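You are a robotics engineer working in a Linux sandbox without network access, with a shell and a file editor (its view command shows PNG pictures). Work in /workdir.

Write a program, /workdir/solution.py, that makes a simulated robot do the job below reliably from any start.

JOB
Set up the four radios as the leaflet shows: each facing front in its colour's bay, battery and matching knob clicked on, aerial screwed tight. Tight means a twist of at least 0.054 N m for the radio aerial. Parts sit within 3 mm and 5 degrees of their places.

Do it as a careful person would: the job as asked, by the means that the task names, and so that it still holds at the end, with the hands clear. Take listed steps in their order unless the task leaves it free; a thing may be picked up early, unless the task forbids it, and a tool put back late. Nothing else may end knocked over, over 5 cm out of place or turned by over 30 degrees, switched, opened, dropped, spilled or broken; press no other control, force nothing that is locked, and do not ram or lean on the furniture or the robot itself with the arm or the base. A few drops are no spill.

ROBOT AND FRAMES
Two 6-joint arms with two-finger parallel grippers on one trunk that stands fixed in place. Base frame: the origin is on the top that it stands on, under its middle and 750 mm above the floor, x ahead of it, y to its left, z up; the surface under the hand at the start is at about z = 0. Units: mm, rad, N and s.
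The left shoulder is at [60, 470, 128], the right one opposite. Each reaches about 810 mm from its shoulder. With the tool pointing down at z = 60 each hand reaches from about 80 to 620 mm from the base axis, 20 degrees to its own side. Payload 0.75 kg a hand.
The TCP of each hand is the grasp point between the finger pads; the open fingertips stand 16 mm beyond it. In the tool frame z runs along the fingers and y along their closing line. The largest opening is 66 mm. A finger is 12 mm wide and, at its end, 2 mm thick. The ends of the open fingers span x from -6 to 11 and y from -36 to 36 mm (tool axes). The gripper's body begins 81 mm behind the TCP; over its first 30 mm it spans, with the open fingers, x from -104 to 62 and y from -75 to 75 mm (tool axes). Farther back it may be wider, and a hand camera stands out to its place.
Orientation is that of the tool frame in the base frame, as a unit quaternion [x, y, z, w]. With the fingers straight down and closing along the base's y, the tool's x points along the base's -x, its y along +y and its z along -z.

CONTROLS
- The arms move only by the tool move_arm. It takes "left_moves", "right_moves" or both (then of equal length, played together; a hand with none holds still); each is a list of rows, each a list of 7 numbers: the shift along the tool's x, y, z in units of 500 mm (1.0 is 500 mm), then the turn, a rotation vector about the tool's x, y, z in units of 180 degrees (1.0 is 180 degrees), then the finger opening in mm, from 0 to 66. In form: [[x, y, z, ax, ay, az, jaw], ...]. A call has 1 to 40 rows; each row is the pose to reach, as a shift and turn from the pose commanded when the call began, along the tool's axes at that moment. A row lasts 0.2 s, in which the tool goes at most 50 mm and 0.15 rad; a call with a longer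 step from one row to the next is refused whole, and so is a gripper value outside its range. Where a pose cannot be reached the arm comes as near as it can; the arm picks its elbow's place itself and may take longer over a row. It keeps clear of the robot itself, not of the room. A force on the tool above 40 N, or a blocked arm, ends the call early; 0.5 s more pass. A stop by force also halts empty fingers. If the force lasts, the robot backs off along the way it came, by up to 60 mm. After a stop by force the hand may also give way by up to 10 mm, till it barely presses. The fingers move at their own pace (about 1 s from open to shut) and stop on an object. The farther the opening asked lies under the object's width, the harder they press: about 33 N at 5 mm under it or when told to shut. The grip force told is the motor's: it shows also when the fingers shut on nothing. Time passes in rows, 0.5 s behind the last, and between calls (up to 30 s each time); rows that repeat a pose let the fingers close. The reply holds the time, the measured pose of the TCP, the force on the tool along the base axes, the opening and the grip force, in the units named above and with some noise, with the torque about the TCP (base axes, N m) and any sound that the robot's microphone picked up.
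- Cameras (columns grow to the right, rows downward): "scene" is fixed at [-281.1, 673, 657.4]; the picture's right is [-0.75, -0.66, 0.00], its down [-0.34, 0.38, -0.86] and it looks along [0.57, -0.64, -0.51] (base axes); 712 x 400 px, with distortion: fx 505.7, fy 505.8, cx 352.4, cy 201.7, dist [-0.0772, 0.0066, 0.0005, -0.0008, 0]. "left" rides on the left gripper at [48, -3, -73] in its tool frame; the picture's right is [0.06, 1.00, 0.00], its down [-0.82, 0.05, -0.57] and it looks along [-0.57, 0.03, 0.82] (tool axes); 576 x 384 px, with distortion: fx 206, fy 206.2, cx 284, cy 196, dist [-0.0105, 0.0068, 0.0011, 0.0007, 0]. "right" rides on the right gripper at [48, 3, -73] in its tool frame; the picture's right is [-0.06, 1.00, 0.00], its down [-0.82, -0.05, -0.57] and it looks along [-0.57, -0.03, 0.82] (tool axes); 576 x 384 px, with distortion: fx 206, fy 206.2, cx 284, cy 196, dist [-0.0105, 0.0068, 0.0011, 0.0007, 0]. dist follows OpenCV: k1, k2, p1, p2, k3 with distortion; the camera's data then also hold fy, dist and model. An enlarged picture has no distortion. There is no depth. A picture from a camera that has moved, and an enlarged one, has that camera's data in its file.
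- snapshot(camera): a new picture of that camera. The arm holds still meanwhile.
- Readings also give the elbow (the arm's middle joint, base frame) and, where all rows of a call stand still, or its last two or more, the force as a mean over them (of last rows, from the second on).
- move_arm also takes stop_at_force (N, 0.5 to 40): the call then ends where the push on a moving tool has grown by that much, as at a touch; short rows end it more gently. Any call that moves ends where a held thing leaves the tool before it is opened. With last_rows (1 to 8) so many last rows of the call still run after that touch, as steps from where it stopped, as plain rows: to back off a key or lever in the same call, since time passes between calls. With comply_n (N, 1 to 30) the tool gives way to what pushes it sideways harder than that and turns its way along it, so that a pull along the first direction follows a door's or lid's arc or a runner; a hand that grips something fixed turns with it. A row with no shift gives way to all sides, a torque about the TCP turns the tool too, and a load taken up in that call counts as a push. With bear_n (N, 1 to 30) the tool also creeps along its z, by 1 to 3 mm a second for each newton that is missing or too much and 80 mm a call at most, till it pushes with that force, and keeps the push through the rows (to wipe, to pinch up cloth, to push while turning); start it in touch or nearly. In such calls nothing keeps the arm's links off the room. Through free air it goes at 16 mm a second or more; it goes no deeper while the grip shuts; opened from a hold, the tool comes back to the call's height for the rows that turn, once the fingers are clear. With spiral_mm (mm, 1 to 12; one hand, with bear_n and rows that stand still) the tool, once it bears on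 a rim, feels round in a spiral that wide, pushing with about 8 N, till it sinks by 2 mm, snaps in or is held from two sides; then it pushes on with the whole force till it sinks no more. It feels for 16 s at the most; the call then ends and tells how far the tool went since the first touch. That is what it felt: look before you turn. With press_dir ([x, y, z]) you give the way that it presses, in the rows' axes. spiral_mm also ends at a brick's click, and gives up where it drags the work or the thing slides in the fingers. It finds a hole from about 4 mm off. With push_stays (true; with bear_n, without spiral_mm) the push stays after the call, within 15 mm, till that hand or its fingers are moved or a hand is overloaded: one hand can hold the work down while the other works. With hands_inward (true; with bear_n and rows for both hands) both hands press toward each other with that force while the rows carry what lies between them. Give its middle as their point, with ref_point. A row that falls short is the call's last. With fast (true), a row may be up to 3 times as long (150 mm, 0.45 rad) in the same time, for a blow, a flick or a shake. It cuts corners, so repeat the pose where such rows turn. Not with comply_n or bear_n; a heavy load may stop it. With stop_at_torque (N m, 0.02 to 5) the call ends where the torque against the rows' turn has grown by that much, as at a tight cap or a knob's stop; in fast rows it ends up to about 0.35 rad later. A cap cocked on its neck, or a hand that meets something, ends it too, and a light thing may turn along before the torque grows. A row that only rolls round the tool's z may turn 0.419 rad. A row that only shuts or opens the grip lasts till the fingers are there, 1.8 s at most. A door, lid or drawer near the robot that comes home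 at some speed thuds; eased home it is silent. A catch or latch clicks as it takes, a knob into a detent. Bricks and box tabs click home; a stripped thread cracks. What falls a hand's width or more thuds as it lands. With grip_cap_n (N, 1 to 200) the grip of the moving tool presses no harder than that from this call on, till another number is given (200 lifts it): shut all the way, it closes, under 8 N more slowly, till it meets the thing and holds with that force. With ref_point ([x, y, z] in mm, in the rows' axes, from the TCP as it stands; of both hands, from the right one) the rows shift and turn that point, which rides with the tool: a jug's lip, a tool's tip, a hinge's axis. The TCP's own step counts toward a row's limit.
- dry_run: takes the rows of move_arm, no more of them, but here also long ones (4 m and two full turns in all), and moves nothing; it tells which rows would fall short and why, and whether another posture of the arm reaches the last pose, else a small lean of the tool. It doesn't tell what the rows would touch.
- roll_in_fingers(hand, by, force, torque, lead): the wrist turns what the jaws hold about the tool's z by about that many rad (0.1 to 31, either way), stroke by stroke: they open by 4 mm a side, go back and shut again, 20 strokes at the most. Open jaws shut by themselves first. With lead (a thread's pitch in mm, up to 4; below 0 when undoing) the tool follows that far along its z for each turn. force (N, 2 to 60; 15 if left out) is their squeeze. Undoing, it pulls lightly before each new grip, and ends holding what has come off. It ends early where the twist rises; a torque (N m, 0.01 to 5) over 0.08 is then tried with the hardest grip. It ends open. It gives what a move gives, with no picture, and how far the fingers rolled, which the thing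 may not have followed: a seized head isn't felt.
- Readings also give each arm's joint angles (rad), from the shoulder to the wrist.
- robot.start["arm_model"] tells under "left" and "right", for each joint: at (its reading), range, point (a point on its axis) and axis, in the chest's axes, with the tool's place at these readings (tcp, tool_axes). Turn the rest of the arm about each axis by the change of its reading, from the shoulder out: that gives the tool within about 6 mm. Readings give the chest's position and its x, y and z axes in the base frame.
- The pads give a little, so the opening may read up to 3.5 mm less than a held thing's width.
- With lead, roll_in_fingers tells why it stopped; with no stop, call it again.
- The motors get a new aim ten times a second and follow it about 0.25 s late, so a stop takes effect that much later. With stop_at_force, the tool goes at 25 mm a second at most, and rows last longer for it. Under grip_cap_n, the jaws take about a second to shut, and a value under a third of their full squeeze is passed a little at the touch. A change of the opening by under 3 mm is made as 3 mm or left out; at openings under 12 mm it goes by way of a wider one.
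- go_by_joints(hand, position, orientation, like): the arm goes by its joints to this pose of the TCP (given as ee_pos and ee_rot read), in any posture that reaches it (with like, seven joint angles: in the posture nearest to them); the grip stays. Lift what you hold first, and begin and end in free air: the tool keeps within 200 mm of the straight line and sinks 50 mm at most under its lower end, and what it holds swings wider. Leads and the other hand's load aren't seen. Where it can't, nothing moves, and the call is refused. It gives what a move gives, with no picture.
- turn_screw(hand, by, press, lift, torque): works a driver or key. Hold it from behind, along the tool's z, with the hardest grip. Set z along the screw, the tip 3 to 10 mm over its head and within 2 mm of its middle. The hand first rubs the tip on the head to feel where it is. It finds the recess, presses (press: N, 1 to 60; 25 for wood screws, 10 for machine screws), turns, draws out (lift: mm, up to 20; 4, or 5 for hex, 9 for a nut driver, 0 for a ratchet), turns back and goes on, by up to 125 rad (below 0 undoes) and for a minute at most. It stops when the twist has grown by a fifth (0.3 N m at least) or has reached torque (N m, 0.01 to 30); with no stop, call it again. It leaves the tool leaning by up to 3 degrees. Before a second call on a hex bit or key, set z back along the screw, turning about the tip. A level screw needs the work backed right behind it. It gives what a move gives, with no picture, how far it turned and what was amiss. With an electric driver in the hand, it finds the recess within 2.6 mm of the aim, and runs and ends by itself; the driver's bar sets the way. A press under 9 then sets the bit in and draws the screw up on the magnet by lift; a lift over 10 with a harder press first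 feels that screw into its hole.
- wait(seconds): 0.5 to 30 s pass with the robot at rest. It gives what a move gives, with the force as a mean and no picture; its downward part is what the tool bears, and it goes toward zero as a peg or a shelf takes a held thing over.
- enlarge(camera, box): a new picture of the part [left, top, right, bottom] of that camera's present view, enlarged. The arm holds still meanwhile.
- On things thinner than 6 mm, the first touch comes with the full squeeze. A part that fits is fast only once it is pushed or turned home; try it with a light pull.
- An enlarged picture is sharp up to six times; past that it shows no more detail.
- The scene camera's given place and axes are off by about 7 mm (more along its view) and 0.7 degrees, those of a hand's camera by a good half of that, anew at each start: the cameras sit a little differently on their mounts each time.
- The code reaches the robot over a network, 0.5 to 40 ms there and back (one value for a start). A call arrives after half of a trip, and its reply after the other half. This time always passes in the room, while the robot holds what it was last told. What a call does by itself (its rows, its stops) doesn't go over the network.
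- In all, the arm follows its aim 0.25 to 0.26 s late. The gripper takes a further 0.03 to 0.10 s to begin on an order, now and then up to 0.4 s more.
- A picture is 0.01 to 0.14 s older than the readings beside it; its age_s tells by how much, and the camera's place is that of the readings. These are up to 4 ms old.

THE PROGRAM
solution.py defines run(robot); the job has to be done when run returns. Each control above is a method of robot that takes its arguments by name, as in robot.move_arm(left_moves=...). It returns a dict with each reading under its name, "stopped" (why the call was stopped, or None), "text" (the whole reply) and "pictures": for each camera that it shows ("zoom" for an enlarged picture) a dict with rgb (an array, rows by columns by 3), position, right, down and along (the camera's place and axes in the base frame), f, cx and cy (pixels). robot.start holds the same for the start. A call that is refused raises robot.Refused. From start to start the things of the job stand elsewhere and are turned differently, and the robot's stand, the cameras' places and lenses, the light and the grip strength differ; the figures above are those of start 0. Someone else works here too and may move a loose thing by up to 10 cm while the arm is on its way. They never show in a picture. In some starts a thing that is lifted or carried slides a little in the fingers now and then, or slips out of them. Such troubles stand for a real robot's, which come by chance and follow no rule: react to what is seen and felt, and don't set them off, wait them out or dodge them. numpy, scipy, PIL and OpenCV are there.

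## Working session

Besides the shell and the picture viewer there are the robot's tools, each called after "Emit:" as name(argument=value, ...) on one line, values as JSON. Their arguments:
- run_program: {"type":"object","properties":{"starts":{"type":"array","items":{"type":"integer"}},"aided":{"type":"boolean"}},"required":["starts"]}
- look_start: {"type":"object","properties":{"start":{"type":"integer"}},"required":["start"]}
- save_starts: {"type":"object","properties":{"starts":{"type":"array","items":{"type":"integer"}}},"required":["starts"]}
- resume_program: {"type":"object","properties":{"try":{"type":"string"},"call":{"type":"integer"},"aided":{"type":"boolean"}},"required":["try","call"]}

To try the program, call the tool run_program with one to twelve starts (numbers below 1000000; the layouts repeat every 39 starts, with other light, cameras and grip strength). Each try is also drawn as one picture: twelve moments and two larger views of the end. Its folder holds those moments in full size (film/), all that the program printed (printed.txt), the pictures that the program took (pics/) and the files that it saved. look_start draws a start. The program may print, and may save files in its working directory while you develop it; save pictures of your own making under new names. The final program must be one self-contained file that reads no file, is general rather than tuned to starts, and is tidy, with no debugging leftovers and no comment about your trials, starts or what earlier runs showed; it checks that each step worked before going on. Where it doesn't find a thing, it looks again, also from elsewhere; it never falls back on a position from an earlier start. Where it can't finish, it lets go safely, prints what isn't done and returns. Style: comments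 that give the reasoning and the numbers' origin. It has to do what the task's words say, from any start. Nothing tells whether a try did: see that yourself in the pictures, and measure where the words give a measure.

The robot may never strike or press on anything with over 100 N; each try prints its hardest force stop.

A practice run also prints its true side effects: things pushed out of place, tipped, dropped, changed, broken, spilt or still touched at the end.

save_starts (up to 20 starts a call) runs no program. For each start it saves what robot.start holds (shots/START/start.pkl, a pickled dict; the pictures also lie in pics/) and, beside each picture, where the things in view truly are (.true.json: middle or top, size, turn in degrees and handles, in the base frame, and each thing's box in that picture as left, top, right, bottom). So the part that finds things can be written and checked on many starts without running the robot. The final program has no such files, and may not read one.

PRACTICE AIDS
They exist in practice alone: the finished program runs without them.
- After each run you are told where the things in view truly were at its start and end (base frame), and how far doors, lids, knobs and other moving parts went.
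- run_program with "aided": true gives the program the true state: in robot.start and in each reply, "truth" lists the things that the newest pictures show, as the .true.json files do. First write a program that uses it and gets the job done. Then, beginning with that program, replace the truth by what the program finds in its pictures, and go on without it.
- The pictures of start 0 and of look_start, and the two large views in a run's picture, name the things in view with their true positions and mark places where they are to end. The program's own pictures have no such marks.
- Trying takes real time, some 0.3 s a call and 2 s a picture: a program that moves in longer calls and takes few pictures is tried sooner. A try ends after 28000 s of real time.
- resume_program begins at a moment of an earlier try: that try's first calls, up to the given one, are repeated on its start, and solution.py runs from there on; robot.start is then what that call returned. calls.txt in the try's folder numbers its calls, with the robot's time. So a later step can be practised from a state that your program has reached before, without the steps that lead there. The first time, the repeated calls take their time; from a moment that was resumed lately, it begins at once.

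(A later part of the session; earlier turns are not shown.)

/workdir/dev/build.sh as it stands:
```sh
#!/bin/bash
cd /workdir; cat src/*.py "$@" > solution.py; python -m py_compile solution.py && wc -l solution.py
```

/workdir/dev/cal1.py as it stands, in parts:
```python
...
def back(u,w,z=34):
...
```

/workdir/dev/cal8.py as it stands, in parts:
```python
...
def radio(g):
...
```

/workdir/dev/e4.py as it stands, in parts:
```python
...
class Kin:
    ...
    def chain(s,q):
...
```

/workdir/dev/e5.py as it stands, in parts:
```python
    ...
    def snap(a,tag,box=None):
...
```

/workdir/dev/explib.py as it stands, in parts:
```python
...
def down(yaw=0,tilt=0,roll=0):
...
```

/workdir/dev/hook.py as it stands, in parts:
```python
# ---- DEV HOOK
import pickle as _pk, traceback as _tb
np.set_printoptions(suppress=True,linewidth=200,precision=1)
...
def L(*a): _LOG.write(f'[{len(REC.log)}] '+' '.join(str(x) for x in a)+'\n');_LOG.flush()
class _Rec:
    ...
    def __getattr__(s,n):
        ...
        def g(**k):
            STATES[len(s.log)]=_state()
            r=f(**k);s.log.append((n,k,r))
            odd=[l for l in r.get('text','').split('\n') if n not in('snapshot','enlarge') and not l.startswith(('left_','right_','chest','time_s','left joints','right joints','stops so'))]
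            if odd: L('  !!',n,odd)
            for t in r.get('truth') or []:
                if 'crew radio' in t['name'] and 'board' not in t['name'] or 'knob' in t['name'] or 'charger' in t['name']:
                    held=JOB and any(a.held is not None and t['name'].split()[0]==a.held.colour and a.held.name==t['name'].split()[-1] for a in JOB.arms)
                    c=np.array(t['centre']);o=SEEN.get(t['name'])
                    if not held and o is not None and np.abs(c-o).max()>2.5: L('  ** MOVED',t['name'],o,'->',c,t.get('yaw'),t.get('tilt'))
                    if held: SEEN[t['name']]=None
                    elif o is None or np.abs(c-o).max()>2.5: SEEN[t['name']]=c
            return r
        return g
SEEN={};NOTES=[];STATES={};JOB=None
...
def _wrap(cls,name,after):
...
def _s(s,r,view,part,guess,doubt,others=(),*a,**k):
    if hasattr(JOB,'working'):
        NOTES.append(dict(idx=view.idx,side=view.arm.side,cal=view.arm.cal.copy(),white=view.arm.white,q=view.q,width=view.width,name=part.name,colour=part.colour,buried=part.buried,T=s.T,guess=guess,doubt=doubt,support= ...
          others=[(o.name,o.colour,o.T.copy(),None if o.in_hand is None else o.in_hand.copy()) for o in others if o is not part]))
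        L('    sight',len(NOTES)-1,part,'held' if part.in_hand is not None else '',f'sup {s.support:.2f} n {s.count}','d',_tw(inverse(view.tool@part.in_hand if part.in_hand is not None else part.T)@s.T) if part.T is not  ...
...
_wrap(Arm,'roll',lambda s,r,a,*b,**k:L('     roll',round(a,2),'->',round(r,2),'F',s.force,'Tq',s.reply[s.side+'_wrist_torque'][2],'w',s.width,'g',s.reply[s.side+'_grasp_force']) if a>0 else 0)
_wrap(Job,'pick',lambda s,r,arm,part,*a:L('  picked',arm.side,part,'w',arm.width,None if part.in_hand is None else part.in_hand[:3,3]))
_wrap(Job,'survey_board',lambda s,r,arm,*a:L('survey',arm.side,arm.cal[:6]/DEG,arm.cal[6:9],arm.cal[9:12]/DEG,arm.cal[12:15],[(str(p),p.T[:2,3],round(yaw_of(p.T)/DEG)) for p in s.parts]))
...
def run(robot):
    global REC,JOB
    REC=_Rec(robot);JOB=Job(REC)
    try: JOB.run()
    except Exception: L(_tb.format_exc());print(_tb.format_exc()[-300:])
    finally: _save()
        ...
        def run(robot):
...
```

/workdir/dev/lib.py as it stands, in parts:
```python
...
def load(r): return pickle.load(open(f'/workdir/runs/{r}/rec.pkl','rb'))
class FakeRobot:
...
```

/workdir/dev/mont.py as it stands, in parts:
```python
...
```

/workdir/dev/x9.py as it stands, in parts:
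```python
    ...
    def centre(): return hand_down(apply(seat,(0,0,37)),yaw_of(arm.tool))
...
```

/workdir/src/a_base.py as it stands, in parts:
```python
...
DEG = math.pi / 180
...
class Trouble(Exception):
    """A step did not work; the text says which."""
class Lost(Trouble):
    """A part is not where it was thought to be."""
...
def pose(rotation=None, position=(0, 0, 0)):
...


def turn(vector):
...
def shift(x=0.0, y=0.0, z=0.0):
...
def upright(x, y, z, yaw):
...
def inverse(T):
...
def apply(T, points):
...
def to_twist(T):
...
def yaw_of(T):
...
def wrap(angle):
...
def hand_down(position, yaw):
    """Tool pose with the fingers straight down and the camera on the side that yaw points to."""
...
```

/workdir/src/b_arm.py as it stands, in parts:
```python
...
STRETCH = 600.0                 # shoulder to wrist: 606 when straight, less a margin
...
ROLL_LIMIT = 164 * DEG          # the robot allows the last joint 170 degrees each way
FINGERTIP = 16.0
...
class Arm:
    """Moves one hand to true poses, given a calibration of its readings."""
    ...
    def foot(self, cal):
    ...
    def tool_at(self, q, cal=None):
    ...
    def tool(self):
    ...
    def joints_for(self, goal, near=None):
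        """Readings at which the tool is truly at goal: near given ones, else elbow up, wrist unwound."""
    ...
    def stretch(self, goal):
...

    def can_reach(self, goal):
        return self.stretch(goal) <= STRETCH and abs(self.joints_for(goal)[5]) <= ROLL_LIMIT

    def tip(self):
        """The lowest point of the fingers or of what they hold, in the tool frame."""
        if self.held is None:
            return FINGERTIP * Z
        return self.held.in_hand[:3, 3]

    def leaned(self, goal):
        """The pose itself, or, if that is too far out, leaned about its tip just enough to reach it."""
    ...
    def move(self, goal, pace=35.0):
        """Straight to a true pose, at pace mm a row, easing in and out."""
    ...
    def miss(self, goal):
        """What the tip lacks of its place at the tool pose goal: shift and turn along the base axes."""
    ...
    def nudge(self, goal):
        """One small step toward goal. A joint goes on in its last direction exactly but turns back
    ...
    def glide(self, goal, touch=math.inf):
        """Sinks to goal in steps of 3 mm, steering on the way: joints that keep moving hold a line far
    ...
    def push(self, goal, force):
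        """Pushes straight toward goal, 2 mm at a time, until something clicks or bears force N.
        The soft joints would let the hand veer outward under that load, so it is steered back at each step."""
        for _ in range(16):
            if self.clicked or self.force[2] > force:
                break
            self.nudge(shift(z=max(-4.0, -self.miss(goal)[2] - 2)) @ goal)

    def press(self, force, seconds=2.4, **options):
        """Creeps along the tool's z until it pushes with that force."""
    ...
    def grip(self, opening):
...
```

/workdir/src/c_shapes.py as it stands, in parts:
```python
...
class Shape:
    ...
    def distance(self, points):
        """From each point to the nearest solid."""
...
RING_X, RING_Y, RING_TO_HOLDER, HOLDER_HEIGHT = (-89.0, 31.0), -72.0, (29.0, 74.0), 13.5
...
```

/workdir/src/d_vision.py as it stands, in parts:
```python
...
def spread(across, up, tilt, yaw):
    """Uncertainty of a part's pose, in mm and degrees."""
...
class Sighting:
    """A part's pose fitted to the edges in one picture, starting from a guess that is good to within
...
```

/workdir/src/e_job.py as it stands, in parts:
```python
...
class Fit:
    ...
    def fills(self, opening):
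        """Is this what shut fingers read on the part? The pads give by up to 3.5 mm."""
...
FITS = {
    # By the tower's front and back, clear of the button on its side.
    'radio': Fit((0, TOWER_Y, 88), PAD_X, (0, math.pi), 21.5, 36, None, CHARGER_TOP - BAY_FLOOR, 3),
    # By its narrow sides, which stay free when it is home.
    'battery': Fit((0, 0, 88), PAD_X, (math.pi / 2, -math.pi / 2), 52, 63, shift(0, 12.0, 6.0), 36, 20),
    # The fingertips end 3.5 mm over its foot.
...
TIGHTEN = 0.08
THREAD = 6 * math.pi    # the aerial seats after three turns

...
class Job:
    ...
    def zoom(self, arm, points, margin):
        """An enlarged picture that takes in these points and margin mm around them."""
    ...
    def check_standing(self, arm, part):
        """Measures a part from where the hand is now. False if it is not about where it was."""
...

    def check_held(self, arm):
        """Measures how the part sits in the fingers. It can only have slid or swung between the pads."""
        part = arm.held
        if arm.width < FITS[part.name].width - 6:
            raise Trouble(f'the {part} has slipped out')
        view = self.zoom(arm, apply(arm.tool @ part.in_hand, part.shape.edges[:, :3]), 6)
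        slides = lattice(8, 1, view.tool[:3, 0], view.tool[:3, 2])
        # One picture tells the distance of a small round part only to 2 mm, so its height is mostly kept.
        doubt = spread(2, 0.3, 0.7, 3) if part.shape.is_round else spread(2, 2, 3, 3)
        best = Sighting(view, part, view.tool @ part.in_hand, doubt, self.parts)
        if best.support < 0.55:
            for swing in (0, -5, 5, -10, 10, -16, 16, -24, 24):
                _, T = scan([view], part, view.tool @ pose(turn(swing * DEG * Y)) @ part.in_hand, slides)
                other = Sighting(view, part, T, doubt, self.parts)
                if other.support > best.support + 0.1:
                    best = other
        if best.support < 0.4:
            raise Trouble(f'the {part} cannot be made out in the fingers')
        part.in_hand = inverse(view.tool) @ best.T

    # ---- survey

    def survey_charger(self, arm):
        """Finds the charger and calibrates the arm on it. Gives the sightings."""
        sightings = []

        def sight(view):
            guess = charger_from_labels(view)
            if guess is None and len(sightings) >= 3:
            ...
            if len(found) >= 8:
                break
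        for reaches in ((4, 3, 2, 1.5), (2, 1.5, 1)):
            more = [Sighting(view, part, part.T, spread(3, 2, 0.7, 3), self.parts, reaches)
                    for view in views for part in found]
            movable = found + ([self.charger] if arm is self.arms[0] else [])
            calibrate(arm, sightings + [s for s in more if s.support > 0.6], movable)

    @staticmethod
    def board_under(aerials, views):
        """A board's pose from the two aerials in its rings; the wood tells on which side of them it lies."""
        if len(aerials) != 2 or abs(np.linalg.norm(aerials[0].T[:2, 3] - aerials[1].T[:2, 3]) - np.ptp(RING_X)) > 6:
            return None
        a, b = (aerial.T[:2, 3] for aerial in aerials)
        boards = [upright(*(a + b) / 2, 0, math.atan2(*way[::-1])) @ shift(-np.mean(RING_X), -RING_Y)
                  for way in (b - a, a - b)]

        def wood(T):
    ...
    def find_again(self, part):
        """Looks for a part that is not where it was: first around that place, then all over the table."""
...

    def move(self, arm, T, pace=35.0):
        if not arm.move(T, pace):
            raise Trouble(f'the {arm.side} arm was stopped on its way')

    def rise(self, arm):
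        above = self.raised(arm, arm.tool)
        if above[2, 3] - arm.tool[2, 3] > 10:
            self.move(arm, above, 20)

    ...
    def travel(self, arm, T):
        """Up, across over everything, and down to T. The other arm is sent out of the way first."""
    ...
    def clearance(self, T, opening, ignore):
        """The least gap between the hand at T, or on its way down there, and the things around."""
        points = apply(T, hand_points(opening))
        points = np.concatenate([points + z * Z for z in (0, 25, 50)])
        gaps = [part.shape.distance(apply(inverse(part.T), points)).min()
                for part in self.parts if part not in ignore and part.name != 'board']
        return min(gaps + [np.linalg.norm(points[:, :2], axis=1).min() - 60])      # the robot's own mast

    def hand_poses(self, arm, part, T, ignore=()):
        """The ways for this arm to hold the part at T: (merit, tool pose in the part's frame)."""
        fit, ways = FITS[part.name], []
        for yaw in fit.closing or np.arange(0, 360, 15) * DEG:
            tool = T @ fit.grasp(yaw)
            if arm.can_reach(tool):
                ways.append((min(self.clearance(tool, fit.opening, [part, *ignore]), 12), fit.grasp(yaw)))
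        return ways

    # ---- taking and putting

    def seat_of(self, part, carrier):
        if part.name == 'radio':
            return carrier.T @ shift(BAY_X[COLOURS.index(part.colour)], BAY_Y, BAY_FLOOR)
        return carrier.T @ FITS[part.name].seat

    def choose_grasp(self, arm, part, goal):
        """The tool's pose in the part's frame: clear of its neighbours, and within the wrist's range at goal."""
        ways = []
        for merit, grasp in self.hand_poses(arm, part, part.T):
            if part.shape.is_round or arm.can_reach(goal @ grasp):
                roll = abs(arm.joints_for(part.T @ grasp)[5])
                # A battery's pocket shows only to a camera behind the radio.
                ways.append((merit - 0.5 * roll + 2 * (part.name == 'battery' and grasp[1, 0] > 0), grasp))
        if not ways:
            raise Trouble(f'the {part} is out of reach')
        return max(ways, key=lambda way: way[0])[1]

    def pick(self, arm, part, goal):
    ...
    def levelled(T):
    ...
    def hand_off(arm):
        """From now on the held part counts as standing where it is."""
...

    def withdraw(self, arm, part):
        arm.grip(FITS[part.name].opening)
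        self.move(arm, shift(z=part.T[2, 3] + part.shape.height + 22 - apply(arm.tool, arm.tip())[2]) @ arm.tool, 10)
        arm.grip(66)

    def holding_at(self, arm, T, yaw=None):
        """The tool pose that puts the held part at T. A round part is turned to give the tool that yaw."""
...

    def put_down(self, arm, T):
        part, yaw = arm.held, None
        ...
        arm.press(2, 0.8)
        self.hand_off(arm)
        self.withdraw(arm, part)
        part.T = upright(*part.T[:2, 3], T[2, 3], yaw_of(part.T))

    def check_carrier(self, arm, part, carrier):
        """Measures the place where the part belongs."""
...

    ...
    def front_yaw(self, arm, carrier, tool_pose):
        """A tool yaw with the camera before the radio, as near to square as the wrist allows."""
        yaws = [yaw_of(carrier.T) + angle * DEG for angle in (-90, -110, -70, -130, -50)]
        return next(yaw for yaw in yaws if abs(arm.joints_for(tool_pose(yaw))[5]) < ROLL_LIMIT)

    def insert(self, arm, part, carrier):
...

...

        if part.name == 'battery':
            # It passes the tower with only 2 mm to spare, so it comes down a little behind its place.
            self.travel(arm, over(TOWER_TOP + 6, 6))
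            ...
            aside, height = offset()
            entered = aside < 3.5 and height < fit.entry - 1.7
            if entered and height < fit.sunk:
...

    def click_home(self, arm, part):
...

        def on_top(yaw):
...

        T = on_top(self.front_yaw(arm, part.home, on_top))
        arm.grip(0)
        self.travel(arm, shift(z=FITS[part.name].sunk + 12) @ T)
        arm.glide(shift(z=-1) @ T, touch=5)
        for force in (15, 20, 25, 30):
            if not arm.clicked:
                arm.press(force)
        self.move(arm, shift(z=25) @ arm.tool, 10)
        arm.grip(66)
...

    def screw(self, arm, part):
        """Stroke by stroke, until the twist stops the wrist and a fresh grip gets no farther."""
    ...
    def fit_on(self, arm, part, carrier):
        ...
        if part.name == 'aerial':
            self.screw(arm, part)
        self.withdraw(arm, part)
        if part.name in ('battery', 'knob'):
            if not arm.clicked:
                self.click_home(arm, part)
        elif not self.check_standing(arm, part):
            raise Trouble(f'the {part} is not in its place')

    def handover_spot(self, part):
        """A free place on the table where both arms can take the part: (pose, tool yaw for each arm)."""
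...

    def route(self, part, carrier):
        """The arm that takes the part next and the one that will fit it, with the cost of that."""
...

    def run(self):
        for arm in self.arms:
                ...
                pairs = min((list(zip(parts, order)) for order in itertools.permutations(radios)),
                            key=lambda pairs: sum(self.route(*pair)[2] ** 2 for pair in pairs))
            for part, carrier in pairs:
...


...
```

```bash
cd /workdir; python - <<'E'
p='src/e_job.py';s=open(p).read()
def cut(a,b,new):
    global s
    i=s.index(a);j=s.index(b,i);s=s[:i]+new+s[j:]
cut("    def check_held(self, arm):","    # ---- survey",'''    def check_held(self, arm):
        """Measures how the part sits in the fingers. It can only have slid or swung between the pads."""
        part = arm.held
        if arm.width < FITS[part.name].width - 6:
            raise self.dropped(arm)
        # One picture tells the distance of a small round part only to 2 mm, so its height is mostly kept.
        doubt = spread(2, 0.3, 0.7, 3) if part.shape.is_round else spread(2, 2, 3, 3)
        for _ in range(3):
            view = self.zoom(arm, apply(arm.tool @ part.in_hand, part.shape.edges[:, :3]), 6)
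            best = kept = Sighting(view, part, view.tool @ part.in_hand, doubt, self.parts)
            if kept.support < 0.75:
                swings = (0,) if part.name == 'knob' else (0, -7, 7, -14, 14)
                guesses = [view.tool @ pose(turn(swing * DEG * Y), (0, 0, slide)) @ part.in_hand
                           for swing in swings for slide in range(-6, 28, 3)]
                other = max((Sighting(view, part, T, doubt, self.parts) for T in guesses), key=lambda s: s.support)
                best = other if other.support > kept.support + 0.1 else kept
            part.in_hand = inverse(view.tool) @ best.T
            if best is kept:
                break
        if best.support < 0.4:
            raise Trouble(f'the {part} cannot be made out in the fingers')

    def dropped(self, arm):
        part = arm.held
        self.hand_off(arm)
        return Lost(part)

''')
cut("    def move(self, arm, T, pace=35.0):","    def rise(self",'''    def move(self, arm, T, pace=35.0):
        if not arm.move(T, pace):
            if arm.held is not None and 'left the tool' in arm.reply['text']:
                raise self.dropped(arm)
            raise Trouble(f'the {arm.side} arm was stopped on its way')

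''')
cut("    def hand_poses(self","    # ---- taking and putting",'''    def grasps(self, part, T, goal=None, slack=0.0):
        """The ways to hold the part at T and, without letting go, at goal: (merit, arm, tool pose in the
        part's frame). Room for the fingers counts most, then a bent arm and an unwound wrist."""
        fit, ways = FITS[part.name], []
        for arm, yaw in itertools.product(self.arms, fit.closing or np.arange(0, 360, 15) * DEG):
            grasp = fit.grasp(yaw)
            tools = [T @ grasp] + ([] if goal is None else [shift(z=5) @ goal @ grasp])
            far = max(arm.stretch(tool) for tool in tools)
            # A round part may arrive at any yaw.
            rolls = [abs(arm.roll_at(tool)) for tool in tools[:1 if part.shape.is_round else 2]]
            if far < STRETCH + slack and max(rolls) < ROLL_LIMIT:
                merit = min(self.clearance(tools[0], fit.opening, part), 12) - 0.5 * rolls[0] - far / 100
                # A battery's pocket shows only to a camera behind the radio.
                ways.append((merit + 2 * (part.name == 'battery' and yaw > 0), arm, grasp))
        return sorted(ways, key=lambda way: -way[0])

''')
s=s.replace("if part not in ignore and part.name != 'board']","if part is not ignore and part.name != 'board']")
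cut("    def choose_grasp(self","    @staticmethod\n    def levelled",'''    def pick(self, arm, part, grasp):
        """Takes the part a little way up. False if it slid in the fingers and was set back."""
        fit = FITS[part.name]
        over = part.shape.height - (fit.centre[2] - FINGERTIP)      # lifts the fingertips to its top
        arm.jaw = 66.0
        self.travel(arm, shift(z=over + 22) @ part.T @ grasp)
        if not self.check_standing(arm, part):
            raise Lost(part)
        arm.grip(fit.opening)
        place = self.levelled(part.T)
        T = place @ grasp
        self.move(arm, shift(z=over + 8) @ T, 10)
        arm.nudge(arm.leaned(shift(z=over + 4) @ T))
        self.move(arm, shift(z=9) @ T, 10)
        arm.glide(T)
        arm.grip(0)
        if not fit.fills(arm.width):
            arm.grip(fit.opening)
            raise Lost(part)
        arm.held, part.in_hand = part, inverse(arm.tool) @ part.T
        depth = arm.tip()[2]
        self.move(arm, shift(z=HOLDER_HEIGHT + 8) @ arm.tool, 6)
        self.check_held(arm)
        if arm.tip()[2] > depth + 6:    # too little of it is left between the pads
            self.set_down(arm, place, yaw_of(arm.tool))
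            return False
        part.buried = 0.0
        return True

''')
cut("    def put_down(self","    def check_carrier",'''    def set_down(self, arm, T, yaw):
        part = arm.held
        arm.glide(shift(z=-3) @ self.holding_at(arm, T, yaw), touch=5)
        arm.press(2, 0.8)
        self.hand_off(arm)
        self.withdraw(arm, part)
        part.T = upright(*part.T[:2, 3], T[2, 3], yaw_of(part.T))

    def put_aside(self, arm, T):
        part, yaw = arm.held, None
        if part.shape.is_round:
            yaw = yaw_of(T @ next(grasp for _, other, grasp in self.grasps(part, T, slack=SLACK) if other is arm))
        self.travel(arm, shift(z=22) @ self.holding_at(arm, T, yaw))
        self.check_held(arm)
        self.set_down(arm, T, yaw)

''')
s=s.replace("abs(arm.joints_for(tool_pose(yaw))[5]) < ROLL_LIMIT","abs(arm.roll_at(tool_pose(yaw))) < ROLL_LIMIT")
s=s.replace("entered = aside < 3.5 and height < fit.entry - 1.7","entered = aside < 6 and height < fit.entry - 1.7")
cut("        T = on_top(self.front_yaw","        self.move(arm, shift(z=25)",'''        T = on_top(self.front_yaw(arm, part.home, on_top))
        self.travel(arm, shift(z=FITS[part.name].sunk + 12) @ T)
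        arm.grip(0)
        arm.glide(shift(z=-1) @ T, touch=5)
        arm.push(T, 28)
''')
cut("        if part.name == 'battery':\n            # Let go half way","        self.hand_off(arm)\n        part.home",'''        if part.name in ('battery', 'knob'):
            # A battery let go half way would lean and jam. The pads hold to about 20 N.
            arm.push(self.holding_at(arm, self.seat_of(part, carrier), yaw_of(arm.tool) if part.shape.is_round else None), 20)
        top = apply(arm.tool @ part.in_hand, part.shape.height * Z)[2]
''')
s=s.replace('''            self.screw(arm, part)
        self.withdraw(arm, part)''','''            self.screw(arm, part)
        self.withdraw(arm, part, top)''')
s=s.replace('''    def withdraw(self, arm, part):
        arm.grip(FITS[part.name].opening)
        self.move(arm, shift(z=part.T[2, 3] + part.shape.height + 22 - apply(arm.tool, arm.tip())[2]) @ arm.tool, 10)''','''    def withdraw(self, arm, part, top):
        arm.grip(FITS[part.name].opening)
        self.move(arm, shift(z=top + 22 - apply(arm.tool, arm.tip())[2]) @ arm.tool, 10)''')
s=s.replace('''        self.withdraw(arm, part)
        part.T = upright''','''        self.withdraw(arm, part, part.T[2, 3] + part.shape.height)
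        part.T = upright''')
cut("    def handover_spot(self","    def run(self):",'''    def free_spots(self, part):
        """Places on the table with room around the part, those best for both arms first."""
        spots = []
        for x, y in itertools.product(range(130, 401, 15), range(-165, 166, 15)):
            room = min(other.shape.distance(apply(inverse(other.T), [(x, y, 5)]))[0]
                       for other in self.parts if other is not part) - (12 if part.shape.is_round else 35)
            far = max(arm.stretch(shift(x, y) @ FITS[part.name].grasp(0)) for arm in self.arms)
            if room > 8:
                spots.append((min(room, 60) - 0.3 * max(0, far - 540), x, y))
        return [(x, y) for _, x, y in sorted(spots, reverse=True)]

    def plan(self, part, seat):
        """Arm, grasp and goal for the part's next move: its seat if one arm can carry it there, else a
        place on the table from which one can."""
        for slack in (0.0, SLACK):
            ways = self.grasps(part, part.T, seat, slack)
            if ways:
                return *ways[0][1:], seat
            for x, y in self.free_spots(part)[:40]:
                best = None
                for yaw in (0,) if part.shape.is_round else range(0, 360, 45):
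                    spot = upright(x, y, 0, yaw * DEG)
                    there, on = self.grasps(part, part.T, spot, slack - 5), self.grasps(part, spot, seat, slack - 5)
                    if there and on and on[0][0] > -3 and (best is None or there[0][0] + on[0][0] > best[0]):
                        best = there[0][0] + on[0][0], *there[0][1:], spot
                if best:
                    return best[1:]
        raise Trouble(f'the {part} is out of reach')

    def effort(self, part, carrier):
        """How far the nearer arm has to stretch to bring the part to that carrier."""
        tools = [T @ FITS[part.name].grasp(0) for T in (part.T, self.seat_of(part, carrier))]
        far = min(max(arm.stretch(tool) for tool in tools) for arm in self.arms)
        return far ** 2 * (1 if far < STRETCH - 2 else 4)

    def install(self, part, carrier):
        for _ in range(8):
            seat = self.seat_of(part, carrier)
            arm, grasp, goal = self.plan(part, seat)
            try:
                if not self.pick(arm, part, grasp):
                    continue
                if goal is seat:
                    return self.fit_on(arm, part, carrier)
                self.put_aside(arm, goal)
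            except Lost as lost:
                self.find_again(lost.part)
        raise Trouble(f'the {part} could not be fitted')

''')
s=s.replace("sum(self.route(*pair)[2] ** 2 for pair in pairs)","sum(self.effort(*pair) for pair in pairs)")
s=s.replace("THREAD = 6 * math.pi","SLACK = 12.0            # beyond STRETCH, a lean of up to 3 degrees still reaches\nTHREAD = 6 * math.pi")
open(p,'w').write(s)

p='src/b_arm.py';s=open(p).read()
cut("    def can_reach(self, goal):","    def tip(self):",'''    def roll_at(self, goal):
        """About what the last joint reads at a pose with the fingers down."""
        out = goal[:3, 3] - apply(self.foot(self.cal), self.chain.shoulder)
        return wrap(math.atan2(out[1], out[0]) - yaw_of(goal) + math.pi - self.cal[5])

''')
s=s.replace('''        for _ in range(16):
            if self.clicked or self.force[2] > force:
                break
            self.nudge(shift(z=max(-4.0, -self.miss(goal)[2] - 2)) @ goal)
''','''        for _ in range(20):
            done = self.clicked     # the click comes a millimetre or two before the end
            self.nudge(shift(z=max(-5.0, -self.miss(goal)[2] - 2)) @ goal)
            if done or self.force[2] > force:
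                break
''')
open(p,'w').write(s)

p='dev/hook.py';s=open(p).read()
cut("            for t in r.get('truth') or []:","            return r\n        return g",'''            H=[a for a in JOB.arms if a.held is not None] if JOB else []
            for t in r.get('truth') or []:
                nm=t['name'];c=np.array(t['centre'])
                if not any(w in nm for w in('crew radio','knob','charger','battery','aerial')) or 'leaflet' in nm: continue
                if H and 'board' not in nm and nm.split()[-1]==H[0].held.name and (H[0].held.colour or 'radio')==nm.split()[0] and np.linalg.norm(c-apply(H[0].tool@H[0].held.in_hand,Z*H[0].held.shape.height/2))<55:
                    if n=='move_arm':
                        d=r[H[0].side+'_ee_pos'][2]-c[2];o=SEEN.get('held')
                        if o is not None and o[0] is H[0].held and abs(d-o[1])>3.5: L('  ** SLID',nm,round(d-o[1],1),'at',c,t.get('tilt'))
                        SEEN['held']=(H[0].held,d)
                    SEEN['last']=(nm,c);continue
                K=SEEN.setdefault(nm,[]);two=4 if nm.startswith('radio ') and 'charger' not in nm else 2 if 'board' in nm else 1
                if any(np.abs(c-o).max()<=2.5 for o in K): continue
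                if len(K)>=two and not(SEEN.get('last',('',))[0]==nm and np.abs(c-SEEN['last'][1]).max()<5): L('  ** MOVED',nm,min(K,key=lambda o:np.linalg.norm(c-o)),'->',c,t.get('yaw'),t.get('tilt'))
                K.append(c)
            if not H: SEEN['held']=None
''')
s=s.replace("_wrap(Job,'pick'","_wrap(Arm,'push',lambda s,r,g,*b:L('     push',s.miss(g)[:3],s.miss(g)[3:]/DEG,'F',s.force,s.clicked))\n_wrap(Job,'pick'",1)
s=s.replace("L('  picked',arm.side,part,","L('  picked',r,arm.side,part,")
s=s.replace("    if hasattr(JOB,'working'):\n        NOTES","    if hasattr(JOB,'working') and not sys._getframe(2).f_code.co_name=='<genexpr>':\n        NOTES").replace("import pickle as _pk,","import sys, pickle as _pk,")
s=s.replace("print(_tb.format_exc()[-300:])","print(_tb.format_exc().strip().split('\\n')[-1])")
open(p,'w').write(s)
E
dev/build.sh dev/hook.py; cat > dev/t4.py <<'E'
from lib import *
import time
st,log,notes=load('023_start7')
for side in('left','right'):
    arm=Arm(FakeRobot(st),side);rng=np.random.default_rng(0);e=[]
    arm.cal[:6]=rng.normal(size=6)*2*DEG
    for k in range(200):
        T=hand_down((rng.uniform(120,400),arm.sign*rng.uniform(-50,450),rng.uniform(30,250)),rng.uniform(-3.14,3.14))
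        if arm.stretch(T)<600: q=arm.joints_for(T);e.append((wrap(q[5]-arm.roll_at(T))/DEG,np.abs(to_twist(inverse(T)@arm.tool_at(q))).max(),q[3]/DEG))
    print(side,np.abs(e).max(0),arm.q/DEG)
E
cd dev; python t4.py
```

```text
1547 solution.py
left [0.12 0.   0.27] [-54.7   32.86  43.16  -0.02 104.83 -54.55]
right [0.14 0.   0.27] [40.52  7.19 81.95  0.06 91.46 40.36]
```

Emit:
run_program(starts=[4,5,6,7,8,10], aided=true)

```text
start 4: the program ran to its end; ended at 1140 s after 888 calls; force stops 0; side effects: none; picture: runs/025_start4/film.png
truly, at the start (base frame, mm): radio charger middle [260.0, -6.0, 17.0], turned -109.0 degrees; red crew radio middle [367.0, -372.0, 63.0], turned -90.0 degrees; yellow crew radio middle [374.0, 371.0, 63.0], turned -87.0 degrees; green crew radio middle [367.0, -252.0, 63.0], turned -90.0 degrees; blue crew radio middle [379.0, 251.0, 63.0], turned -87.0 degrees; radio battery middle [297.0, -372.0, 55.0], turned -90.0 degrees; red channel knob middle [231.0, 337.0, 18.0], turned -87.0 degrees; radio aerial middle [223.0, -344.0, 40.0], turned -90.0 degrees; radio battery middle [303.0, 368.0, 55.0], turned -87.0 degrees; yellow channel knob middle [251.0, 218.0, 18.0], turned -118.0 degrees; radio aerial middle [228.0, 393.0, 40.0], turned -87.0 degrees; radio battery middle [297.0, -252.0, 55.0], turned -90.0 degrees; green channel knob middle [223.0, -400.0, 18.0], turned -90.0 degrees; radio aerial middle [223.0, -224.0, 40.0], turned -90.0 degrees; radio battery middle [309.0, 248.0, 55.0], turned -87.0 degrees; blue channel knob middle [223.0, -280.0, 18.0], turned -90.0 degrees
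truly, at the end (base frame, mm): radio charger middle [260.0, -7.0, 17.0], turned -109.0 degrees; red crew radio middle [312.0, 99.0, 66.0], turned -108.0 degrees; yellow crew radio middle [286.0, 26.0, 66.0], turned -108.0 degrees; green crew radio middle [260.0, -48.0, 66.0], turned -108.0 degrees; blue crew radio middle [235.0, -122.0, 66.0], turned -108.0 degrees; radio battery middle [246.0, -126.0, 65.0], turned -108.0 degrees; red channel knob middle [299.0, 89.0, 119.0], turned -61.0 degrees; radio aerial middle [230.0, -107.0, 141.0], turned -135.0 degrees; radio battery middle [297.0, 22.0, 64.0], turned -108.0 degrees; yellow channel knob middle [273.0, 16.0, 119.0], turned -135.0 degrees; radio aerial middle [307.0, 114.0, 141.0], turned -72.0 degrees; radio battery middle [271.0, -52.0, 64.0], turned -109.0 degrees; green channel knob middle [248.0, -58.0, 119.0], turned -108.0 degrees; radio aerial middle [256.0, -34.0, 141.0], turned -41.0 degrees; radio battery middle [322.0, 96.0, 64.0], turned -108.0 degrees; blue channel knob middle [222.0, -132.0, 119.0], turned 177.0 degrees

start 5: the program ran to its end; ended at 881 s after 522 calls; force stops 0; side effects: none; picture: runs/025_start5/film.png
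truly, at the start (base frame, mm): radio charger middle [270.0, 2.0, 17.0], turned -114.0 degrees; red crew radio middle [351.0, -381.0, 63.0], turned 56.0 degrees; yellow crew radio middle [354.0, 369.0, 63.0], turned 129.0 degrees; green crew radio middle [352.0, -251.0, 63.0], turned -128.0 degrees; blue crew radio middle [380.0, 271.0, 63.0], turned -36.0 degrees; radio battery middle [297.0, -372.0, 55.0], turned -90.0 degrees; red channel knob middle [235.0, 370.0, 18.0], turned -173.0 degrees; radio aerial middle [223.0, -344.0, 40.0], turned -90.0 degrees; radio battery middle [297.0, 372.0, 55.0], turned -90.0 degrees; yellow channel knob middle [223.0, 224.0, 18.0], turned -90.0 degrees; radio aerial middle [223.0, 400.0, 40.0], turned -90.0 degrees; radio battery middle [297.0, -252.0, 55.0], turned -90.0 degrees; green channel knob middle [223.0, -400.0, 18.0], turned -90.0 degrees; radio aerial middle [223.0, -224.0, 40.0], turned -90.0 degrees; radio battery middle [297.0, 252.0, 55.0], turned -90.0 degrees; blue channel knob middle [223.0, -280.0, 18.0], turned -90.0 degrees
truly, at the end (base frame, mm): radio charger middle [270.0, 2.0, 17.0], turned -114.0 degrees; red crew radio middle [330.0, 103.0, 66.0], turned -114.0 degrees; yellow crew radio middle [299.0, 31.0, 66.0], turned -114.0 degrees; green crew radio middle [266.0, -40.0, 66.0], turned -114.0 degrees; blue crew radio middle [234.0, -111.0, 66.0], turned -114.0 degrees; radio battery middle [297.0, -372.0, 55.0], turned -90.0 degrees; red channel knob middle [235.0, 370.0, 18.0], turned -173.0 degrees; radio aerial middle [223.0, -344.0, 40.0], turned -90.0 degrees; radio battery middle [297.0, 372.0, 55.0], turned -90.0 degrees; yellow channel knob middle [223.0, 224.0, 18.0], turned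 -90.0 degrees; radio aerial middle [223.0, 400.0, 40.0], turned -90.0 degrees; radio battery middle [277.0, -230.0, 31.0], turned -113.0 degrees; green channel knob middle [223.0, -400.0, 18.0], turned -90.0 degrees; radio aerial middle [218.0, -222.0, 41.0], turned -89.0 degrees; radio battery middle [297.0, 252.0, 55.0], turned -90.0 degrees; blue channel knob middle [223.0, -280.0, 18.0], turned -90.0 degrees
<run_path>.Trouble: the battery could not be fitted

start 6: the program ran to its end; ended at 1027 s after 842 calls; force stops 0; side effects: none; picture: runs/025_start6/film.png
truly, at the start (base frame, mm): radio charger middle [234.0, 45.0, 17.0], turned -32.0 degrees; red crew radio middle [355.0, -311.0, 63.0], turned 73.0 degrees; yellow crew radio middle [353.0, 408.0, 63.0], turned 2.0 degrees; green crew radio middle [372.0, -204.0, 63.0], turned -91.0 degrees; blue crew radio middle [358.0, 299.0, 63.0], turned -88.0 degrees; radio battery middle [299.0, -322.0, 55.0], turned -91.0 degrees; red channel knob middle [210.0, 385.0, 18.0], turned -88.0 degrees; radio aerial middle [226.0, -292.0, 40.0], turned -91.0 degrees; radio battery middle [283.0, 416.0, 55.0], turned -88.0 degrees; yellow channel knob middle [205.0, 275.0, 18.0], turned 19.0 degrees; radio aerial middle [208.0, 441.0, 40.0], turned -88.0 degrees; radio battery middle [302.0, -202.0, 55.0], turned -91.0 degrees; green channel knob middle [225.0, -348.0, 18.0], turned -91.0 degrees; radio aerial middle [229.0, -172.0, 40.0], turned -91.0 degrees; radio battery middle [287.0, 296.0, 55.0], turned -88.0 degrees; blue channel knob middle [235.0, -209.0, 18.0], turned -2.0 degrees
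truly, at the end (base frame, mm): radio charger middle [235.0, 45.0, 17.0], turned -32.0 degrees; red crew radio middle [142.0, 119.0, 66.0], turned -31.0 degrees; yellow crew radio middle [208.0, 78.0, 66.0], turned -31.0 degrees; green crew radio middle [275.0, 37.0, 66.0], turned -31.0 degrees; blue crew radio middle [341.0, -4.0, 66.0], turned -31.0 degrees; radio battery middle [347.0, 6.0, 64.0], turned -31.0 degrees; red channel knob middle [149.0, 104.0, 119.0], turned 15.0 degrees; radio aerial middle [326.0, -5.0, 141.0], turned -72.0 degrees; radio battery middle [148.0, 129.0, 64.0], turned -31.0 degrees; yellow channel knob middle [215.0, 63.0, 119.0], turned 137.0 degrees; radio aerial middle [193.0, 76.0, 141.0], turned -9.0 degrees; radio battery middle [281.0, 47.0, 64.0], turned -31.0 degrees; green channel knob middle [282.0, 22.0, 119.0], turned -61.0 degrees; radio aerial middle [259.0, 35.0, 141.0], turned -88.0 degrees; radio battery middle [214.0, 88.0, 64.0], turned -31.0 degrees; blue channel knob middle [348.0, -19.0, 119.0], turned -15.0 degrees

start 7: the program ran to its end; ended at 419 s after 332 calls; force stops 0; side effects: crew radios battery2 is still touched; picture: runs/025_start7/film.png
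truly, at the start (base frame, mm): radio charger middle [258.0, 0.0, 17.0], turned 97.0 degrees; red crew radio middle [367.0, -372.0, 63.0], turned -90.0 degrees; yellow crew radio middle [367.0, 372.0, 63.0], turned -90.0 degrees; green crew radio middle [367.0, -252.0, 63.0], turned -90.0 degrees; blue crew radio middle [367.0, 252.0, 63.0], turned -90.0 degrees; radio battery middle [297.0, -372.0, 55.0], turned -90.0 degrees; red channel knob middle [223.0, 344.0, 18.0], turned -90.0 degrees; radio aerial middle [223.0, -344.0, 40.0], turned -90.0 degrees; radio battery middle [297.0, 372.0, 55.0], turned -90.0 degrees; yellow channel knob middle [223.0, 224.0, 18.0], turned -90.0 degrees; radio aerial middle [223.0, 400.0, 40.0], turned -90.0 degrees; radio battery middle [297.0, -252.0, 55.0], turned -90.0 degrees; green channel knob middle [223.0, -400.0, 18.0], turned -90.0 degrees; radio aerial middle [223.0, -224.0, 40.0], turned -90.0 degrees; radio battery middle [297.0, 252.0, 55.0], turned -90.0 degrees; blue channel knob middle [223.0, -280.0, 18.0], turned -90.0 degrees
truly, at the end (base frame, mm): radio charger middle [258.0, 0.0, 17.0], turned 97.0 degrees; red crew radio middle [259.0, -118.0, 66.0], turned 97.0 degrees; yellow crew radio middle [249.0, -41.0, 66.0], turned 97.0 degrees; green crew radio middle [239.0, 37.0, 66.0], turned 97.0 degrees; blue crew radio middle [230.0, 114.0, 66.0], turned 97.0 degrees; radio battery middle [237.0, -42.0, 64.0], turned 97.0 degrees; red channel knob middle [223.0, 344.0, 18.0], turned -90.0 degrees; radio aerial middle [223.0, -344.0, 40.0], turned -90.0 degrees; radio battery middle [217.0, 112.0, 108.0], turned -83.0 degrees; yellow channel knob middle [223.0, 224.0, 18.0], turned -90.0 degrees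; radio aerial middle [223.0, 400.0, 40.0], turned -90.0 degrees; radio battery middle [247.0, -119.0, 64.0], turned 97.0 degrees; green channel knob middle [223.0, -400.0, 18.0], turned -90.0 degrees; radio aerial middle [223.0, -224.0, 40.0], turned -90.0 degrees; radio battery middle [297.0, 252.0, 55.0], turned -90.0 degrees; blue channel knob middle [223.0, -280.0, 18.0], turned -90.0 degrees
<run_path>.Trouble: the blue radio is not where it was

start 8: the program ran to its end; ended at 1010 s after 710 calls; force stops 0; side effects: none; picture: runs/025_start8/film.png
truly, at the start (base frame, mm): radio charger middle [231.0, -46.0, 17.0], turned 167.0 degrees; red crew radio middle [383.0, -373.0, 63.0], turned -90.0 degrees; yellow crew radio middle [367.0, 372.0, 63.0], turned -90.0 degrees; green crew radio middle [382.0, -253.0, 63.0], turned -90.0 degrees; blue crew radio middle [367.0, 252.0, 63.0], turned -90.0 degrees; radio battery middle [312.0, -373.0, 55.0], turned -90.0 degrees; red channel knob middle [223.0, 344.0, 18.0], turned -90.0 degrees; radio aerial middle [239.0, -345.0, 40.0], turned -90.0 degrees; radio battery middle [297.0, 372.0, 55.0], turned -90.0 degrees; yellow channel knob middle [207.0, 208.0, 18.0], turned -40.0 degrees; radio aerial middle [223.0, 400.0, 40.0], turned -90.0 degrees; radio battery middle [312.0, -253.0, 55.0], turned -90.0 degrees; green channel knob middle [239.0, -401.0, 18.0], turned -90.0 degrees; radio aerial middle [238.0, -225.0, 40.0], turned -90.0 degrees; radio battery middle [297.0, 252.0, 55.0], turned -90.0 degrees; blue channel knob middle [238.0, -281.0, 18.0], turned -90.0 degrees
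truly, at the end (base frame, mm): radio charger middle [231.0, -47.0, 17.0], turned 167.0 degrees; red crew radio middle [342.0, -87.0, 66.0], turned 168.0 degrees; yellow crew radio middle [266.0, -69.0, 66.0], turned 168.0 degrees; green crew radio middle [190.0, -51.0, 66.0], turned 168.0 degrees; blue crew radio middle [367.0, 252.0, 63.0], turned -90.0 degrees; radio battery middle [263.0, -80.0, 64.0], turned 167.0 degrees; red channel knob middle [330.0, -75.0, 119.0], turned 18.0 degrees; radio aerial middle [280.0, -63.0, 141.0], turned 160.0 degrees; radio battery middle [187.0, -62.0, 64.0], turned 168.0 degrees; yellow channel knob middle [255.0, -57.0, 119.0], turned -68.0 degrees; radio aerial middle [223.0, 400.0, 40.0], turned -90.0 degrees; radio battery middle [339.0, -98.0, 64.0], turned 168.0 degrees; green channel knob middle [178.0, -40.0, 119.0], turned 104.0 degrees; radio aerial middle [356.0, -81.0, 141.0], turned 113.0 degrees; radio battery middle [297.0, 252.0, 55.0], turned -90.0 degrees; blue channel knob middle [238.0, -281.0, 18.0], turned -90.0 degrees

start 10: the program ran to its end; ended at 383 s after 260 calls; force stops 0; side effects: crew radios battery3 is still touched; picture: runs/025_start10/film.png
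truly, at the start (base frame, mm): radio charger middle [240.0, 63.0, 17.0], turned 155.0 degrees; red crew radio middle [373.0, -309.0, 63.0], turned -88.0 degrees; yellow crew radio middle [351.0, 415.0, 63.0], turned -90.0 degrees; green crew radio middle [368.0, -189.0, 63.0], turned -88.0 degrees; blue crew radio middle [336.0, 304.0, 63.0], turned -69.0 degrees; radio battery middle [303.0, -312.0, 55.0], turned -88.0 degrees; red channel knob middle [207.0, 386.0, 18.0], turned -90.0 degrees; radio aerial middle [228.0, -287.0, 40.0], turned -88.0 degrees; radio battery middle [280.0, 414.0, 55.0], turned -90.0 degrees; yellow channel knob middle [208.0, 266.0, 18.0], turned -90.0 degrees; radio aerial middle [206.0, 442.0, 40.0], turned -90.0 degrees; radio battery middle [298.0, -192.0, 55.0], turned -88.0 degrees; green channel knob middle [230.0, -343.0, 18.0], turned -88.0 degrees; radio aerial middle [223.0, -167.0, 40.0], turned -88.0 degrees; radio battery middle [281.0, 294.0, 55.0], turned -90.0 degrees; blue channel knob middle [242.0, -204.0, 18.0], turned 177.0 degrees
truly, at the end (base frame, mm): radio charger middle [240.0, 63.0, 17.0], turned 155.0 degrees; red crew radio middle [341.0, 1.0, 66.0], turned 155.0 degrees; yellow crew radio middle [270.0, 33.0, 66.0], turned 155.0 degrees; green crew radio middle [199.0, 66.0, 66.0], turned 156.0 degrees; blue crew radio middle [129.0, 99.0, 66.0], turned 156.0 degrees; radio battery middle [303.0, -312.0, 55.0], turned -88.0 degrees; red channel knob middle [207.0, 386.0, 18.0], turned -90.0 degrees; radio aerial middle [228.0, -287.0, 40.0], turned -88.0 degrees; radio battery middle [280.0, 414.0, 55.0], turned -90.0 degrees; yellow channel knob middle [208.0, 266.0, 18.0], turned -90.0 degrees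; radio aerial middle [206.0, 442.0, 40.0], turned -90.0 degrees; radio battery middle [333.0, -18.0, 110.0], turned 155.0 degrees; radio aerial middle [223.0, -167.0, 40.0], turned -88.0 degrees; radio battery middle [281.0, 294.0, 55.0], turned -90.0 degrees; radio aerial middle [207.0, 322.0, 40.0], turned -90.0 degrees; crew radio leaflet middle [533.0, 59.0, 133.0], turned -90.0 degrees
<run_path>.Trouble: the red radio is not where it was
```

```bash
cd /workdir; cat > dev/sum.sh <<'E'
#!/bin/bash
for d in /workdir/runs/$1_start*; do echo "== $(basename $d) done $(grep -c '  done' $d/log.txt) spirals $(grep -c spiral_mm $d/log.txt) pushes $(grep -c ' push ' $d/log.txt)"; grep -E '!!|\*\*|FOUND|picked False|Trouble|Error|Lost' $d/log.txt | grep -v -E 'heard: snap.\]$|torque grew|since the first touch|raise |r=f' | cut -c1-200 | head -${2:-14}; done
E
chmod +x dev/sum.sh; dev/sum.sh 025
```

```text
== 025_start10 done 5 spirals 2 pushes 0
[72]   ** MOVED red crew radio [ 373. -309.   63.] -> [ 372. -312.  190.] -88.0 0
[73]   ** MOVED red crew radio [ 372. -312.  190.] -> [335.  -2. 189.] 155.0 7
[74]   ** MOVED red crew radio [335.  -2. 189.] -> [340.   0. 108.] 155.0 1
[110]   ** MOVED green crew radio [ 368. -189.   63.] -> [ 369. -192.  193.] -88.0 0
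[111]   ** MOVED green crew radio [ 369. -192.  193.] -> [192.  57. 198.] 156.0 8
[112]   ** MOVED green crew radio [192.  57. 198.] -> [200.  67. 108.] 155.0 0
[150]   ** MOVED yellow crew radio [351. 415.  63.] -> [352. 416. 192.] -90.0 1
[151]   ** MOVED yellow crew radio [352. 416. 192.] -> [269.  32. 188.] 156.0 1
[152]   ** MOVED yellow crew radio [269.  32. 188.] -> [273.  32. 102.] 156.0 1
[186]   !! move_arm ['stopped in row 7 (left hand): the held thing left the tool; the commanded pose is now the measured one']
[186]   ** SLID blue crew radio 129.0 at [338. 306.  63.] 0
[202]   FOUND AGAIN blue radio [343.7 300.6   9. ]
[216]   ** MOVED blue crew radio [339. 306.  63.] -> [339. 304. 194.] -69.0 1
[217]   ** MOVED blue crew radio [339. 304. 194.] -> [131. 101. 192.] 156.0 1
== 025_start4 done 16 spirals 5 pushes 10
[70]   ** MOVED red crew radio [ 367. -372.   63.] -> [ 367. -373.  189.] -90.0 0
[71]   ** MOVED red crew radio [ 367. -373.  189.] -> [130.  58. 192.] 44.0 1
[72]   ** MOVED red crew radio [130.  58. 192.] -> [125.  59.  74.] 45.0 1
[100]   ** MOVED red crew radio [130.  58. 192.] -> [126.  59. 193.] 45.0 0
[101]   ** MOVED red crew radio [130.  58. 192.] -> [310. 100. 196.] -109.0 1
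[102]   ** MOVED red crew radio [310. 100. 196.] -> [311. 100. 106.] -109.0 0
[137]   ** MOVED green crew radio [ 367. -252.   63.] -> [ 364. -254.  194.] -90.0 0
[138]   ** MOVED green crew radio [ 364. -254.  194.] -> [259. -53. 197.] -109.0 1
[139]   ** MOVED green crew radio [259. -53. 197.] -> [263. -48. 106.] -109.0 1
[175]   ** MOVED yellow crew radio [374. 371.  63.] -> [375. 373. 193.] -87.0 0
[176]   ** MOVED yellow crew radio [375. 373. 193.] -> [283.  24. 193.] -108.0 0
[177]   ** MOVED yellow crew radio [283.  24. 193.] -> [286.  28.  94.] -109.0 1
[210]   ** MOVED blue crew radio [379. 251.  63.] -> [380. 252. 195.] -88.0 1
[211]   ** MOVED blue crew radio [380. 252. 195.] -> [130.  46. 199.] -179.0 1
== 025_start5 done 5 spirals 0 pushes 0
[79]   ** MOVED red crew radio [ 351. -381.   63.] -> [ 352. -385.  191.] 55.0 0
[80]   ** MOVED red crew radio [ 352. -385.  191.] -> [126.  47. 188.] 91.0 1
[81]   ** MOVED red crew radio [126.  47. 188.] -> [133.  46.  67.] 91.0 1
[108]   ** MOVED red crew radio [126.  47. 188.] -> [130.  46. 190.] 91.0 0
[109]   ** MOVED red crew radio [130.  46. 190.] -> [331. 101. 196.] -114.0 1
[110]   ** MOVED red crew radio [331. 101. 196.] -> [330. 103. 107.] -114.0 0
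[147]   ** MOVED green crew radio [ 352. -251.   63.] -> [ 355. -256.  194.] -129.0 0
[148]   ** MOVED green crew radio [ 355. -256.  194.] -> [260. -37. 200.] -114.0 1
[149]   ** MOVED green crew radio [260. -37. 200.] -> [266. -39. 105.] -113.0 1
[186]   ** MOVED yellow crew radio [354. 369.  63.] -> [356. 371. 193.] 130.0 0
[187]   ** MOVED yellow crew radio [356. 371. 193.] -> [298.  27. 193.] -114.0 1
[188]   ** MOVED yellow crew radio [298.  27. 193.] -> [299.  33. 100.] -114.0 1
[222]   ** MOVED blue crew radio [380. 271.  63.] -> [380. 273. 194.] -35.0 1
[223]   ** MOVED blue crew radio [380. 273. 194.] -> [132.  47. 197.] -134.0 1
== 025_start6 done 16 spirals 2 pushes 8
[77]   ** MOVED red crew radio [ 355. -311.   63.] -> [ 356. -314.  190.] 73.0 0
[78]   ** MOVED red crew radio [ 356. -314.  190.] -> [115. -59. 190.] -44.0 1
[79]   ** MOVED red crew radio [115. -59. 190.] -> [121. -59.  76.] -45.0 0
[110]   ** MOVED red crew radio [115. -59. 190.] -> [120. -53. 194.] -45.0 4
[111]   ** MOVED red crew radio [120. -53. 194.] -> [140. 121. 189.] -32.0 1
[112]   ** MOVED red crew radio [140. 121. 189.] -> [144. 122. 109.] -31.0 0
[149]   ** MOVED green crew radio [ 372. -204.   63.] -> [ 373. -206.  196.] -92.0 1
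[150]   ** MOVED green crew radio [ 373. -206.  196.] -> [269.  32. 197.] -31.0 4
[151]   ** MOVED green crew radio [269.  32. 197.] -> [279.  39. 107.] -32.0 1
[189]   ** MOVED yellow crew radio [353. 408.  63.] -> [354. 406. 191.] 2.0 1
[190]   ** MOVED yellow crew radio [354. 406. 191.] -> [211.  78. 195.] -31.0 1
[191]   ** MOVED yellow crew radio [211.  78. 195.] -> [206.  79. 108.] -32.0 0
[228]   ** MOVED blue crew radio [358. 299.  63.] -> [355. 299. 193.] -87.0 0
[229]   ** MOVED blue crew radio [355. 299. 193.] -> [337.  -1. 191.] -32.0 7
== 025_start7 done 7 spirals 1 pushes 2
[70]   ** MOVED red crew radio [ 367. -372.   63.] -> [ 366. -373.  190.] -90.0 0
[71]   ** MOVED red crew radio [ 366. -373.  190.] -> [ 260. -118.  191.] 97.0 0
[72]   ** MOVED red crew radio [ 260. -118.  191.] -> [ 261. -119.  107.] 97.0 1
[108]   ** MOVED green crew radio [ 367. -252.   63.] -> [ 369. -251.  193.] -91.0 1
[109]   ** MOVED green crew radio [ 369. -251.  193.] -> [238.  34. 197.] 98.0 5
[110]   ** MOVED green crew radio [238.  34. 197.] -> [238.  37. 107.] 97.0 1
[148]   ** MOVED yellow crew radio [367. 372.  63.] -> [365. 374. 191.] -90.0 0
[149]   ** MOVED yellow crew radio [365. 374. 191.] -> [246. -36. 192.] 97.0 6
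[150]   ** MOVED yellow crew radio [246. -36. 192.] -> [250. -42. 106.] 97.0 0
[186]   ** MOVED blue crew radio [367. 252.  63.] -> [367. 255. 192.] -90.0 1
[187]   ** MOVED blue crew radio [367. 255. 192.] -> [231. 114. 194.] 98.0 1
[188]   ** MOVED blue crew radio [231. 114. 194.] -> [230. 114. 101.] 97.0 1
[223]   ** MOVED radio battery [ 297. -252.   55.] -> [ 298. -252.  185.] -90.0 1
[224]   ** MOVED radio battery [ 298. -252.  185.] -> [ 238. -120.  183.] 97.0 0
== 025_start8 done 12 spirals 8 pushes 7
[84]   ** MOVED red crew radio [ 383. -373.   63.] -> [ 383. -373.  189.] -90.0 0
[85]   ** MOVED red crew radio [ 383. -373.  189.] -> [342. -90. 192.] 167.0 1
[86]   ** MOVED red crew radio [342. -90. 192.] -> [342. -87. 104.] 167.0 0
[122]   ** MOVED green crew radio [ 382. -253.   63.] -> [ 382. -251.  195.] -90.0 1
[123]   ** MOVED green crew radio [ 382. -251.  195.] -> [190. -54. 196.] 167.0 0
[124]   ** MOVED green crew radio [190. -54. 196.] -> [190. -52. 107.] 166.0 1
[162]   ** MOVED yellow crew radio [367. 372.  63.] -> [368. 376. 194.] -89.0 1
[163]   ** MOVED yellow crew radio [368. 376. 194.] -> [259. -62. 197.] 168.0 10
[164]   ** MOVED yellow crew radio [259. -62. 197.] -> [266. -67. 108.] 167.0 2
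[202]   ** MOVED radio battery [ 312. -253.   55.] -> [ 312. -254.  186.] -90.0 1
[203]   ** MOVED radio battery [ 312. -254.  186.] -> [ 337. -107.  188.] 167.0 0
[250]   ** MOVED radio battery [ 312. -254.  186.] -> [ 309. -377.  187.] -90.0 1
[251]   ** MOVED radio battery [ 337. -107.  188.] -> [262. -89. 185.] 166.0 1
[300]   ** MOVED radio battery [297. 372.  55.] -> [296. 376. 186.] -90.0 0
```

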